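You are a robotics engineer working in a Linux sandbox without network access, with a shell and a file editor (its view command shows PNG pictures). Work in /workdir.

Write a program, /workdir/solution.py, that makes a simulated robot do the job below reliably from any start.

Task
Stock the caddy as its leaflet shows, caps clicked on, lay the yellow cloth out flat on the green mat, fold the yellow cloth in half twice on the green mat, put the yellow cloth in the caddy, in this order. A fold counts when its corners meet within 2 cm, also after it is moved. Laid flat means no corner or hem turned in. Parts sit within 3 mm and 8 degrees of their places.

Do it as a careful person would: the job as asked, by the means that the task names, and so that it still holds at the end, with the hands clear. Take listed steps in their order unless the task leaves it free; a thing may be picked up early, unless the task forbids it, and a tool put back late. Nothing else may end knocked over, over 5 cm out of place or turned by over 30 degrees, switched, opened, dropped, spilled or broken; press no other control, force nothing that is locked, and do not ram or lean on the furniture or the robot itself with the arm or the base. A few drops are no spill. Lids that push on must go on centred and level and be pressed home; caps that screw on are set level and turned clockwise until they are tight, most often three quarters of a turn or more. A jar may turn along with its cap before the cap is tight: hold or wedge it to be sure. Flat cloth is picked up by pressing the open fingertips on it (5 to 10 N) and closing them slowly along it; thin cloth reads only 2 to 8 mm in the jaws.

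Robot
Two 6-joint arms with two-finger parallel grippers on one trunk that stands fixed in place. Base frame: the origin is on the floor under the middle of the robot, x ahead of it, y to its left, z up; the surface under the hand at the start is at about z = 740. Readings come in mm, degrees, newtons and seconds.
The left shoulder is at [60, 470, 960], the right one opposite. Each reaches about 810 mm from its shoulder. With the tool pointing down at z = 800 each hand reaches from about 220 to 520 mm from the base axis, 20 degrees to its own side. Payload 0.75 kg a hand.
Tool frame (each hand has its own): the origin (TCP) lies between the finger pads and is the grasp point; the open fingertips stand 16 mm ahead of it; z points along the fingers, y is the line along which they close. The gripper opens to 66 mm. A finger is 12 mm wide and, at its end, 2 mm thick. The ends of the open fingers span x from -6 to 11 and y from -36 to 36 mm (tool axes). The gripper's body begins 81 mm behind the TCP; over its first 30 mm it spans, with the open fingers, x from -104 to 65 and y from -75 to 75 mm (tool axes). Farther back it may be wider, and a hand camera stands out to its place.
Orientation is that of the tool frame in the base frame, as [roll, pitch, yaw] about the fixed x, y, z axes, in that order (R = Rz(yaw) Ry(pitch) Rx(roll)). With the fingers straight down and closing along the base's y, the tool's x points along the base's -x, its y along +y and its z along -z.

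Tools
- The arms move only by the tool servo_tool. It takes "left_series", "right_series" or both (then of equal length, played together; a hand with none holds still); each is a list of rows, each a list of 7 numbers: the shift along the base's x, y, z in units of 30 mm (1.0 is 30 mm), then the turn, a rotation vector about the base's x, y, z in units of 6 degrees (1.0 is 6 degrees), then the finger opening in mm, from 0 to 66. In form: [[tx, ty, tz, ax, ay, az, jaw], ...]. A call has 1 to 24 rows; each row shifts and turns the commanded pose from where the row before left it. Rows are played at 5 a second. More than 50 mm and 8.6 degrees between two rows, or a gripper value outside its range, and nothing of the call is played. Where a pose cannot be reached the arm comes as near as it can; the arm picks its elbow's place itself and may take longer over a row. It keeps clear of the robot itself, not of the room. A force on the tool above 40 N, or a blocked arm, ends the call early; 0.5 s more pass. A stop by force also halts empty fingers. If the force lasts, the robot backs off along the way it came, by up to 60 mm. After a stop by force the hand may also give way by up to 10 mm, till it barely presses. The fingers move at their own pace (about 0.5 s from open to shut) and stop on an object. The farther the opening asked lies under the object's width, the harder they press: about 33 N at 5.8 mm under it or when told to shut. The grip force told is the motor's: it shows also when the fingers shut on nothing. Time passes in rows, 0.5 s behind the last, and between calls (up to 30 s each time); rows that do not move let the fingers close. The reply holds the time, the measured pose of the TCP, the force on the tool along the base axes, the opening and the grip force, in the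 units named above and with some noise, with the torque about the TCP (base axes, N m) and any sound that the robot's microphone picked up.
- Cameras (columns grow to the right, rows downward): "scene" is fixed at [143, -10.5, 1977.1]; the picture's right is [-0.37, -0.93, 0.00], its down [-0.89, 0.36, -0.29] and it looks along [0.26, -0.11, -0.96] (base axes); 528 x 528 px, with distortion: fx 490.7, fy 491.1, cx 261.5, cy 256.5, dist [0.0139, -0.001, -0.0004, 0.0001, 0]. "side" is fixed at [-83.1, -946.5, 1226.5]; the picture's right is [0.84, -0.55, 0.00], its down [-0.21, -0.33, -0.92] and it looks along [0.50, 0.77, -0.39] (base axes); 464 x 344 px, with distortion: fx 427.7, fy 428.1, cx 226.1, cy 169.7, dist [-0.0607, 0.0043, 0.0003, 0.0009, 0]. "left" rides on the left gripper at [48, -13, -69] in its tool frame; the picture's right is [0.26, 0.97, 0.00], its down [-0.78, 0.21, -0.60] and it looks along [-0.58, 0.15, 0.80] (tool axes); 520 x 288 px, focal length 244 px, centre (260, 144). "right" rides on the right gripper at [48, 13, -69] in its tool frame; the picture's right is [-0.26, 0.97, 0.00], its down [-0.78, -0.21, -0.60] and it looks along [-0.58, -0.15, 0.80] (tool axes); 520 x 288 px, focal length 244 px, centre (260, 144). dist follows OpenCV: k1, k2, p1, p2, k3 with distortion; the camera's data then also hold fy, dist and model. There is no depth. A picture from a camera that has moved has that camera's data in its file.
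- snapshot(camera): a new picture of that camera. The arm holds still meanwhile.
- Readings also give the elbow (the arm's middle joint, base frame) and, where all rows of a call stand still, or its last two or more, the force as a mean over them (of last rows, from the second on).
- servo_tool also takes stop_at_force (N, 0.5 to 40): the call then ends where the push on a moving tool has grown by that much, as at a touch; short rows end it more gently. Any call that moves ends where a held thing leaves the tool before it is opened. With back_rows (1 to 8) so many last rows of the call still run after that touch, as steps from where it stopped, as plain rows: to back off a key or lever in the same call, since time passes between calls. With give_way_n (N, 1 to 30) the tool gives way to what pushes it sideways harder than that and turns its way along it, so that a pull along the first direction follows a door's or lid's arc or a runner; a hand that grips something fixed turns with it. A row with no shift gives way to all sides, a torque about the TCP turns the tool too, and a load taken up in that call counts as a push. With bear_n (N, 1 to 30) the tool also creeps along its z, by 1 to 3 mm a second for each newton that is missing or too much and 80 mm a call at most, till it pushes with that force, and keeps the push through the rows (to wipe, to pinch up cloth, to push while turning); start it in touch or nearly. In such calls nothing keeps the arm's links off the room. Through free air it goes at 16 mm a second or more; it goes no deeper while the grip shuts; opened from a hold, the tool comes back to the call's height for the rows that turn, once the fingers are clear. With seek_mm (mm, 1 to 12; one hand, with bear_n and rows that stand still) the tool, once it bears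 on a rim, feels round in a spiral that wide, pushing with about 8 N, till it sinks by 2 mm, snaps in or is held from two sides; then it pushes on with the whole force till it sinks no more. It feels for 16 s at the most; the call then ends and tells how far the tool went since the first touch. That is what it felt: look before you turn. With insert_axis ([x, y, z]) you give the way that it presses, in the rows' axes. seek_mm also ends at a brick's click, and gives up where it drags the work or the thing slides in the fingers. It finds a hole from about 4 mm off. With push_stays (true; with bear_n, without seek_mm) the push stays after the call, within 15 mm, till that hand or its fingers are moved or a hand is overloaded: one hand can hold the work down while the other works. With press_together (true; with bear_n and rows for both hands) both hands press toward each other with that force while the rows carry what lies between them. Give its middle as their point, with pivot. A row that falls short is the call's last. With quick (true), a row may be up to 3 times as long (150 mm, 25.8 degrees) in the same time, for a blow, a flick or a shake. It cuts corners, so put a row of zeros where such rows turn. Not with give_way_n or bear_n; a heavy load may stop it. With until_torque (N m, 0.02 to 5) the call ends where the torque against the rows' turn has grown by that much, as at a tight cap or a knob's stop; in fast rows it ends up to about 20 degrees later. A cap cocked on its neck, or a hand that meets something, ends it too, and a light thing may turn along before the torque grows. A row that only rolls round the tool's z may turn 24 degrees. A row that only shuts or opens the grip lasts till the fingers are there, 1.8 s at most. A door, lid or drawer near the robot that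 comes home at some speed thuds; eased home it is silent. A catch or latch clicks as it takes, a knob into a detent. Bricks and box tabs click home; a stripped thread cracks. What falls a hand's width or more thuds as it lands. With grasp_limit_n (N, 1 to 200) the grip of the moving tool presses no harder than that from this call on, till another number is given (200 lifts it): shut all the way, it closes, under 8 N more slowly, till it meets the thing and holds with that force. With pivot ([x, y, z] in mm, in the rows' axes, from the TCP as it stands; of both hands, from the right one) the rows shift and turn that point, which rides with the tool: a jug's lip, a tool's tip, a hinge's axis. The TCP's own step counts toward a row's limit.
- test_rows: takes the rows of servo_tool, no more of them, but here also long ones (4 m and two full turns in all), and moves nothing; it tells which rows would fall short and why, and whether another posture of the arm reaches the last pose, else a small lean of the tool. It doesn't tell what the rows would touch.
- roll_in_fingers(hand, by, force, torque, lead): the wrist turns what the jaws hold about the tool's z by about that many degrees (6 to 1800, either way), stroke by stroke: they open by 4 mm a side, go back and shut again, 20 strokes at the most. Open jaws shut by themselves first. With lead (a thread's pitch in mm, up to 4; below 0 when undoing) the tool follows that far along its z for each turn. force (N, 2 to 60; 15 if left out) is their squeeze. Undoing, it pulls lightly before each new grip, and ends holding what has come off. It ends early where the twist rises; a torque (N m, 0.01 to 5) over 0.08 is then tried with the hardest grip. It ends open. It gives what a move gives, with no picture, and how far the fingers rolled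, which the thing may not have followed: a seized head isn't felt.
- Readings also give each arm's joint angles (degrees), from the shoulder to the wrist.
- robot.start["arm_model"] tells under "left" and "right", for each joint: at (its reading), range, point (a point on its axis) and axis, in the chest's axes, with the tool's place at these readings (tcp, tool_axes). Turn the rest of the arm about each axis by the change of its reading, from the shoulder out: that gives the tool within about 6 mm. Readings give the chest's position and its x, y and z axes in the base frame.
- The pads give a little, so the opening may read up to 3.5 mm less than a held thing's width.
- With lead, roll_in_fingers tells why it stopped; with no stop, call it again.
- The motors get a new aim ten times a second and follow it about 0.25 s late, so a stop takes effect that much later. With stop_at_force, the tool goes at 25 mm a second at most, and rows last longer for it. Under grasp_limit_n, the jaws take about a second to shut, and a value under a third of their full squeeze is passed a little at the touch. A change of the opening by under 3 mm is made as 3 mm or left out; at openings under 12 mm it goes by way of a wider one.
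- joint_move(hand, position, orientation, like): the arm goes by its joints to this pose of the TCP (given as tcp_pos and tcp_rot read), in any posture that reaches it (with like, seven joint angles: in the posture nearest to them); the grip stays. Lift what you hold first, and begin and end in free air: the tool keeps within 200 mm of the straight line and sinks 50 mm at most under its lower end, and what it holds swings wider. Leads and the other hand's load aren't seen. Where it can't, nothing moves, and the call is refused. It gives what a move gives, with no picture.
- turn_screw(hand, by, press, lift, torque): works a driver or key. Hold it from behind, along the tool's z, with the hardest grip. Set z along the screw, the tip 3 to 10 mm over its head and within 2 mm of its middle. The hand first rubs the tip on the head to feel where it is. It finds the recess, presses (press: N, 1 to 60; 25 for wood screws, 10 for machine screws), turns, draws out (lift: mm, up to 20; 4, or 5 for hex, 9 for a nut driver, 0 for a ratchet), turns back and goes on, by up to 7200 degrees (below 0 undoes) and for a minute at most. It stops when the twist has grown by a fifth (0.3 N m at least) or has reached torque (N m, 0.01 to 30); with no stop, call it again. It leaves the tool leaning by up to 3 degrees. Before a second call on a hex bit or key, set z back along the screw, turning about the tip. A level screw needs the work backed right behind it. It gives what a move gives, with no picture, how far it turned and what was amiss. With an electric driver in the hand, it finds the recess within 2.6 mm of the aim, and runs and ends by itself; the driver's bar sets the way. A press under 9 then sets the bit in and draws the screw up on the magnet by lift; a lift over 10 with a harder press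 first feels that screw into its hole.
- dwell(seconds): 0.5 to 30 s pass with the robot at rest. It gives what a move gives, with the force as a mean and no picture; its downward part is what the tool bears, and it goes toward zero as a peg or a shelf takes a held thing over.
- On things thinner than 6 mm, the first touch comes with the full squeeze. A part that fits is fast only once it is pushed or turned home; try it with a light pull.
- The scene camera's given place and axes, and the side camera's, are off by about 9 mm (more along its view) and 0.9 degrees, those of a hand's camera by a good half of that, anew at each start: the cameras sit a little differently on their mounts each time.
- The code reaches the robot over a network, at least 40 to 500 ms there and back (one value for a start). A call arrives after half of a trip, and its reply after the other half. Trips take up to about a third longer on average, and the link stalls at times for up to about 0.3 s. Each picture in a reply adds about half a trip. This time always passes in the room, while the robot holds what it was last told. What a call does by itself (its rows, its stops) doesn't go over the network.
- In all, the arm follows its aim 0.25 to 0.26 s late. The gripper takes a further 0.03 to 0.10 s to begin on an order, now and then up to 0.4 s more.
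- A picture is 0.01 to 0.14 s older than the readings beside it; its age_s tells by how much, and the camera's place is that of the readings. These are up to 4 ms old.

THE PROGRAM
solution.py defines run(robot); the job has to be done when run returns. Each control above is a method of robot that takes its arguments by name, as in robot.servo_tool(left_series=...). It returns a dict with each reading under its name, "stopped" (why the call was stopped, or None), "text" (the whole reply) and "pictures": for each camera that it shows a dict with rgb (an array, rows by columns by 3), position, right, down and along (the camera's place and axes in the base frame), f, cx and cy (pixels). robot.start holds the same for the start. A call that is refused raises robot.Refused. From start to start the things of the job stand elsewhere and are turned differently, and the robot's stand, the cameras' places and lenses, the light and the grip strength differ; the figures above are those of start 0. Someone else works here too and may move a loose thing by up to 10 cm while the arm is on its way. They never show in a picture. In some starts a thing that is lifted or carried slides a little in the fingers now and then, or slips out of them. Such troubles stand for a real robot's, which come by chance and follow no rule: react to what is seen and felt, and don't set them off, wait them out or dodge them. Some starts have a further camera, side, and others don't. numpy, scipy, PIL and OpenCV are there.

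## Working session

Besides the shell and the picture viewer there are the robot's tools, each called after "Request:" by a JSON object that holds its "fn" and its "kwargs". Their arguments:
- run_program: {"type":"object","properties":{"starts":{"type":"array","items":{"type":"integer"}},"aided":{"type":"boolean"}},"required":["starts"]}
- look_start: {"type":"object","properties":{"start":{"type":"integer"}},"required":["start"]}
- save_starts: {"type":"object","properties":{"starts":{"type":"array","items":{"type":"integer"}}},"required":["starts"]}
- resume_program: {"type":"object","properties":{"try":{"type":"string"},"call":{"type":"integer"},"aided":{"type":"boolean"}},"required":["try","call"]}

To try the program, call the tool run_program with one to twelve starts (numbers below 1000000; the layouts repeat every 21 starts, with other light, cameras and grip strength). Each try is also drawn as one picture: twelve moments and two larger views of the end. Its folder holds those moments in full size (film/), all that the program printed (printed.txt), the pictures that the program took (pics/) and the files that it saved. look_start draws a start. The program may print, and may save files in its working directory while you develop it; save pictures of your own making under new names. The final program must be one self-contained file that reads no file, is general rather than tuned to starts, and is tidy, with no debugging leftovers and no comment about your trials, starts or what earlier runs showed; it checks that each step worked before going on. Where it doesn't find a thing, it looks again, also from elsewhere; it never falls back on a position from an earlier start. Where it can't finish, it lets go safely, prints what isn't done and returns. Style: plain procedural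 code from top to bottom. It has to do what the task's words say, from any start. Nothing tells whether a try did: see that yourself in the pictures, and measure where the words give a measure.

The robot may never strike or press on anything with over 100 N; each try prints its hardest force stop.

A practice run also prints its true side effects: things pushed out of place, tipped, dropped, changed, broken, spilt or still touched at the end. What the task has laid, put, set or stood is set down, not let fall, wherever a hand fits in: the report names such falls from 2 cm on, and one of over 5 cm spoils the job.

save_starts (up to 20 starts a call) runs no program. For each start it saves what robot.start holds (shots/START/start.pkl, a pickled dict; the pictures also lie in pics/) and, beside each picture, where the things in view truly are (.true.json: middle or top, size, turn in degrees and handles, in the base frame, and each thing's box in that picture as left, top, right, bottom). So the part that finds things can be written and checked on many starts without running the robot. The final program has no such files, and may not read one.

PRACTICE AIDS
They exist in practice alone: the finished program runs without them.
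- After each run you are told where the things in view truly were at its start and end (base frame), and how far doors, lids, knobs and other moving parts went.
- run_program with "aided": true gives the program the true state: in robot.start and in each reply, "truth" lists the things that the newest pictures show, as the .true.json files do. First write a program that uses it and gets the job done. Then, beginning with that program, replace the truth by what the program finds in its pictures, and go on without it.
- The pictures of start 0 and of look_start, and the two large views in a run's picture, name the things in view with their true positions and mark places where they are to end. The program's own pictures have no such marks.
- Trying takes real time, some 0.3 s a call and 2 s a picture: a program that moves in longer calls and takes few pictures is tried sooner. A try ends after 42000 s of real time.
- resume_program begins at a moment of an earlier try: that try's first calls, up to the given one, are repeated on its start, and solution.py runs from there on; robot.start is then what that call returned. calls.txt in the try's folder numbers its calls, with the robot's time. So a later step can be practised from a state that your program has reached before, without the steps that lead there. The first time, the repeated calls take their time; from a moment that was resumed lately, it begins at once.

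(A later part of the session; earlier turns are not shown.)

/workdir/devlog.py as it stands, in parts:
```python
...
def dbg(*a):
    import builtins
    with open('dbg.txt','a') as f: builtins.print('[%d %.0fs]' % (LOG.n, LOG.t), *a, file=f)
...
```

```bash
cd /workdir && cat > t123.py <<'E'
import re,glob,ast,numpy as np,os,sys
np.set_printoptions(precision=0,suppress=True,linewidth=220)
def cycles(pat):
    out=[]
    for f in sorted(glob.glob(pat+'/dbg.txt')):
        run=f.split('/')[1]; L=open(f).read().split('\n'); cur=None; fl=None
        for i,l in enumerate(L):
            m=re.match(r'\[(\d+) \d+s\] (see \d+|FOLD1|FOLD2|open|over|mid|laid|pinched|[A-Z]+\w*) (\[\[.*?\]\])',l)
            if 'pinch [' in l: pinch=l
            if not m: continue
            c=np.array(ast.literal_eval(m[3]),float); t=m[2]
            if len(c)<4: continue
            if t.startswith('see'): fl=c; cur=None; continue
            if t=='FOLD1' and cur is None and fl is not None:
                order=[int(np.argmax(fl[:,:2]@d)) for d in ((-1,1),(1,1),(1,-1),(-1,-1))]
                cur=dict(run=run,order=order,flat=fl[order],pinch1=pinch,n={}); out.append(cur)
            if cur is None: continue
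            if t=='FOLD2' and 'laid' in cur: t='caddy'
            if t=='FOLD1' and 'FOLD1' in cur: cur['again']=True
            cur[t]=c[cur['order']]; cur['n'][t]=int(m[1]); cur[t+'_next']=L[i+1]
            if t=='pinched': cur['pinch2']=pinch
    return out
if __name__=='__main__':
  for pat in sys.argv[1:]:
    A=[]
    for c in cycles('runs/'+pat+'*'):
        f=c['FOLD1']; s='%s %3s L%s R%s'%(c['run'][:3],c['run'][9:],f[1]-f[0],f[2]-f[3])
        if 'FOLD2' in c:
            d=[(c[t][2]-c[t][3]) if t in c else np.full(3,np.nan) for t in ('pinched','mid','over','FOLD2','caddy')]
            s+=' | '+' '.join(str(x) for x in d)+' L3 over %.0f open %.0f'%((c['over'][2]-c['over'][0])[1],(c['FOLD2'][2]-c['FOLD2'][0])[1])+' w'+c['pinch2'].split(',')[-1][:5]+c['pinched_next'].split('lean')[1][:4]+c['over_next'].split(']')[-2]+']'
            if abs(d[3]).max()<40: A.append(np.r_[f[1]-f[0],f[2]-f[3],np.concatenate(d)])
        print(s)
    print('mean',np.round(np.nanmean(A,0).reshape(-1,3),1).tolist())
E
python3 t123.py 062 068
```

```text
062 101 L[  5. -19.   5.] R[-26.  -2.   1.]
062 101 L[-4. -4. 10.] R[0. 0. 2.] | [13. -1. -1.] [9. 5. 0.] [11. 12. -3.] [ 8.  7. -5.] [ 7.  5. -4.] L3 over 2 open 15 w 2.6) 0 t [ 0.2  0.5 20.3]
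062 102 L[ 13. -15.   1.] R[  2. -10.   4.]
062 102 L[ 22. -14.   5.] R[  2. -14.   6.] | [ -4. -11.  21.] [ 8. 30. 30.] [ 1. 35. 28.] [ 3. 34. -2.] [ 5. 27. -2.] L3 over -21 open 0 w 2.3) 0 t [-0.4 -0.7 19.7]
062  84 L[  8. -19.   6.] R[-14. -14.  11.]
062  84 L[ 36. -14.  -1.] R[  5. -12.   7.]
062  84 L[16. -1. -5.] R[ 2. -5.  4.] | [ 3. -3.  8.] [-9. 19. -5.] [ 5. 19. -2.] [ 6. 17. -2.] [ 3. 21. -3.] L3 over 17 open 16 w 3.0) 0 t [ 0.8 -0.5 19.2]
062  85 L[ 1. -1.  1.] R[ 2. -3.  4.] | [ 9. -2.  2.] [38. 23. 29.] [48. 32. 31.] [ 11.   9. -10.] [  9.   8. -10.] L3 over -25 open 5 w 3.1) 0 t [-0.6 -0.1 20.3]
062  85 L[-4. -9. 12.] R[3. 2. 1.] | [21. -5. -4.] [38. 79. 19.] [55. 66.  6.] [55. 63. -6.] [-1. 21.  3.] L3 over -1 open 1 w 2.4) 0 t [ 1.   0.1 20.1]
062  87 L[-1.  3.  2.] R[3. 6. 2.] | [5. 4. 6.] [11. 11.  9.] [ 9. 18. 14.] [-1.  3. -3.] [-2.  6. -6.] L3 over -36 open 10 w 5.7) 5 t [-1.2 -0.3 19.6]
062  89 L[ 0. 15. -2.] R[35. 14.  0.]
062  89 L[-7. -2. 13.] R[-2.  3.  2.] | [0. 4. 3.] [0. 2. 3.] [-1.  5.  5.] [-1.  3. -1.] [-2.  3.  1.] L3 over -41 open 5 w 4.4) 0 t [-0.6 -0.3 19.7]
062  93 L[-1. -4. 11.] R[ 0. -3.  5.] | [ 1. -3.  2.] [ 3. -1.  3.] [12.  1.  0.] [10.  7. -9.] [3. 8. 2.] L3 over -36 open 6 w 3.9) 0 t [ 1.8 -0.2 21. ]
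062  95 L[5. 0. 2.] R[0. 1. 2.] | [ 5.  7. 17.] [ 9. 16. -1.] [14. 12. -4.] [ 2.  9. -2.] [ 2.  7. -3.] L3 over 18 open 22 w 3.1) 0 t [-0.6 -0.8 20.5]
062  96 L[ 2. -6.  3.] R[ 3. -1.  1.] | [2. 3. 7.] [ 3.  7. -2.] [ 6.  3. -6.] [-2.  7. -1.] [ 0.  7. -2.] L3 over -31 open 12 w 4.7) 0 t [ 1.4 -0.9 20.7]
062  97 L[ 1. -9. 10.] R[1. 3. 7.] | [ 4. 11. 28.] [ 8. 20. 17.] [ 7. 37.  1.] [ 0.  6. -7.] [ 0.  7. -6.] L3 over -13 open 6 w 8.4) 0 t [ 0.3  0.4 20.5]
062  98 L[ 0. -2.  8.] R[ 2. -2.  3.] | [ 4.  6. 31.] [18. 40. 12.] [17. 37.  4.] [ 35.  72. -28.] [nan nan nan] L3 over -17 open 12 w 3.9) 0 t [ 0.2  0.1 20.4]
062  98 L[10. 12. 16.] R[0. 1. 2.] | [2. 0. 3.] [11.  7. -8.] [12.  5. -9.] [ 2. 14. -9.] [-6. 15.  5.] L3 over -29 open 19 w 3.1) 0 t [ 1.2 -0.4 20.5]
mean [[4.0, -2.4, 6.2], [1.0, -1.1, 3.4], [3.6, 0.8, 8.7], [8.3, 12.6, 6.8], [11.3, 16.3, 5.0], [3.5, 10.5, -4.6], [1.7, 10.4, -2.5]]
068 115 L[ 3. -7.  3.] R[ 22. -11.  -7.]
068 115 L[ 3. -3.  9.] R[1. 1. 3.] | [5. 1. 2.] [4. 7. 4.] [ 6.  8. -3.] [ 4. 15.  1.] [ 8. 12.  0.] L3 over -24 open 17 w 3.5) 5 t [ 0.9 -0.6 20. ]
068 116 L[ 0. -4.  7.] R[16.  5.  0.]
068 116 L[-1.  7.  5.] R[ 2. 11.  0.]
068 116 L[ 3. -3.  6.] R[1. 2. 2.] | [ 7.  9. 29.] [12. 72. 19.] [30. 64.  4.] [ -3.  12. -12.] [ 0.  8. -5.] L3 over -1 open 1 w 3.6) 0 t [-0.5 -1.3 19.9]
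068 117 L[ 2. -2.  6.] R[2. 0. 1.] | [2. 2. 3.] [3. 2. 1.] [ 9. 10.  0.] [ 3. 10.  2.] [nan nan nan] L3 over -33 open 10 w 4.1) 0 t [ 0.8 -0.7 20.7]
068 117 L[2. 0. 2.] R[-3.  1.  2.] | [ 0.  1. 10.] [  7. 169.  53.] [-15. 178.   7.] [-13. 177.   5.] [nan nan nan] L3 over 6 open 5 w 10.6 0 t [ 2.1 -0.1 20.9]
068 117 L[  6. -12.   1.] R[ 2. -9. -2.] | [-8. -1. -2.] [ 8. 31. -3.] [ 5.  4. 17.] [-6. 21. 16.] [-5. 20. 16.] L3 over -26 open -12 w 2.8) 0 t [ 1.3 -1.6 20.5]
068 118 L[ 4. -4.  1.] R[ 0. -4.  1.] | [-12.  -1.   1.] [16. 68. 24.] [24. 71. -4.] [ -4.  17. -12.] [-2. 20. -9.] L3 over 5 open 7 w 2.9) 0 t [ 1.7 -0.2 20.2]
068 119 L[ 4. -2.  2.] R[ 3. -6.  3.] | [ 3. -4.  0.] [ 8. -9. -1.] [ 8. -9.  4.] [ 2. 20. -1.] [-4. 24. -3.] L3 over -47 open 9 w 5.8) 0 t [ 0.9 -0.1 20.6]
068 119 L[ 4. -6.  0.] R[ 3. -8.  2.] | [ 0. -6.  0.] [22. 14. 21.] [22. 21.  5.] [ 1. 13.  2.] [ 1. 18.  0.] L3 over -41 open 6 w 3.1) 0 t [ 2.3 -0.7 20.2]
068 119 L[0. 3. 0.] R[5. 2. 1.] | [ 7.  1. -3.] [ 0. -5. 12.] [ 9. 15. 12.] [ 6. 23. -1.] [ 4.  6. -3.] L3 over -19 open 1 w 7.6) 0 t [ 2.2 -1.3 22.1]
068 120 L[-1. -7. 11.] R[-1.  0.  3.] | [5. 2. 2.] [56. 71.  6.] [ 48.  65. -15.] [ -3.  11. -10.] [-6. 15. -9.] L3 over 4 open 5 w 8.4) 0 t [ 0.7  0.5 20.2]
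068 120 L[4. 0. 1.] R[-1. -5.  1.] | [-5.  1.  2.] [10. 31.  2.] [17. 30. 11.] [  0.  14. -15.] [  3.  12. -11.] L3 over -25 open 8 w 8.0) 0 t [ 1.2  0.2 20.5]
068 121 L[4. 3. 2.] R[2. 6. 0.] | [ 5.  6. 12.] [-2.  0.  4.] [2. 2. 2.] [-2. 11.  0.] [-8. 16.  2.] L3 over -14 open 7 w 8.6) 0 t [-0.7  0.2 20. ]
068 121 L[-2. -4. 17.] R[29. 10. -5.]
068 122 L[19.  7.  5.] R[2. 0. 1.] | [ 0. -1.  3.] [2. 0. 1.] [1. 0. 1.] [  2.  14. -12.] [-1. 12. -2.] L3 over -39 open 10 w 7.6) 0 t [ 1.9 -0.7 21.1]
068 122 L[ 2.  3. 11.] R[ 0. 11.  8.] | [17. 11.  8.] [  7.  34. -29.] [ 13.  11. -30.] [ 8. -1. -9.] [  1.   3. -10.] L3 over -1 open 1 w 3.4) 0 t [-1.5  0.6 20. ]
068 123 L[ 7. -1.  0.] R[ 3. -2.  1.] | [ 7. -1.  2.] [ 9.  8. -5.] [7. 6. 1.] [-1.  9.  0.] [ -5.  17. -13.] L3 over -4 open 3 w 3.0) 0 t [ 0.2 -0.5 20. ]
068 123 L[ 2. -4.  2.] R[ 3. -2.  2.] | [  9. -11.   2.] [15. -3.  6.] [22. 10.  3.] [11. 19.  7.] [ 13.  30. -15.] L3 over -34 open -8 w 3.0) 0 t [ 0.9  0.2 19.6]
068 124 L[ 3. -8. -2.] R[ 0. -8.  7.] | [-3. -7.  3.] [20. 48. 30.] [31. 53. 20.] [-6. 19. -6.] [nan nan nan] L3 over -14 open 21 w 2.8) 0 t [-1.9  0.5 19.3]
068 124 L[ 4. -1.  1.] R[2. 5. 1.] | [19. -3. 13.] [21. 11.  2.] [16. -2.  3.] [19. 10.  2.] [16.  2. -2.] L3 over -25 open 9 w 3.8) 0 t [-1.6  0.6 19.9]
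068 125 L[ 3. -2.  0.] R[ 5. -1.  5.] | [ 7. -1.  1.] [-7. 31. -6.] [  4.  17. -12.] [ 4.  6. -3.] [ 3.  6. -4.] L3 over 7 open 8 w 2.7) 0 t [ 1.7 -0.1 20.5]
068 125 L[ 4. -3.  1.] R[-3. -1. 12.] | [12. 11. 32.] [-5. 26. -2.] [  6.  18. -12.] [  8.  16. -11.] [  5.  19. -12.] L3 over 7 open 7 w 2.3) 0 t [ 2.  -0.6 21.4]
068 126 L[ 3. -5.  2.] R[10. -2. -2.] | [ 1. -2.  2.] [-7.  3.  0.] [-6.  1. -1.] [1. 4. 3.] [-2.  4.  3.] L3 over -48 open 3 w 7.1) 0 t [-0.8 -0.2 20.7]
068 126 L[ 3. -5. -2.] R[ 3. -3.  2.]
mean [[4.0, -2.4, 3.0], [2.0, -1.0, 2.5], [3.9, 0.3, 5.6], [9.6, 22.0, 4.3], [13.7, 19.8, 0.3], [2.2, 13.2, -3.0], [1.2, 13.6, -4.3]]
```

```bash
cd /workdir && ls | head -200
```

```text
b.sh
build.py
cal1.pkl
cal1.py
cal2.py
cal3.py
cq.py
cr.py
cs.py
cv.py
dev.py
devlog.py
e1.py
e2.py
e3.py
e4.py
e5.py
e6.py
e7.py
ed.py
err.txt
exp
fake.py
final.py
fing.py
fing2.py
flat.pkl
fz.py
kc.py
kz.py
lint.py
lv.py
m2.py
mg.py
mkcal.py
mont.py
ms.py
nf.py
offl.py
ov.py
pics
pol.py
pr.py
reg.py
replay.py
rs.py
runs
sh.py
shots
sol_063.py
solution.py
src
src_050
src_053
src_059
src_062
src_063
src_pre063
src_pre067
start0
strip.py
t1.py
t10.py
t100.py
t101.py
t102.py
t103.py
t104.py
t105.py
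t106.py
t107.py
t108.py
t109.py
t11.py
t110.py
t111.py
t112.py
t113.py
t114.py
t115.py
t116.py
t117.py
t118.py
t119.py
t12.py
t120.py
t121.py
t122.py
t123.py
t13.py
t14.py
t15.py
t16.py
t17.py
t18.py
t19.py
t2.py
t20.py
t21.py
t22.py
t23.py
t24.py
t25.py
t26.py
t27.py
t28.py
t29.py
t3.py
t30.py
t31.py
t32.py
t33.py
t34.py
t4.py
t40.py
t41.py
t42.py
t43.py
t44.py
t45.py
t46.py
t47.py
t48.py
t49.py
t5.py
t50.py
t51.py
t52.py
t53.py
t54.py
t55.py
t56.py
t57.py
t58.py
t59.py
t6.py
t60.py
t61.py
t62.py
t63.py
t64.py
t65.py
t66.py
t67.py
t68.py
t69.py
t7.py
t70.py
t71.py
t72.py
t73.py
t74.py
t75.py
t76.py
t77.py
t78.py
t79.py
t8.py
t80.py
t81.py
t82.py
t83.py
t84.py
t85.py
t86.py
t87.py
t88.py
t89.py
t9.py
t90.py
t91.py
t92.py
t93.py
t94.py
t95.py
t96.py
t97.py
t98.py
t99.py
two.sh
v
v.sh
views068.pkl
```

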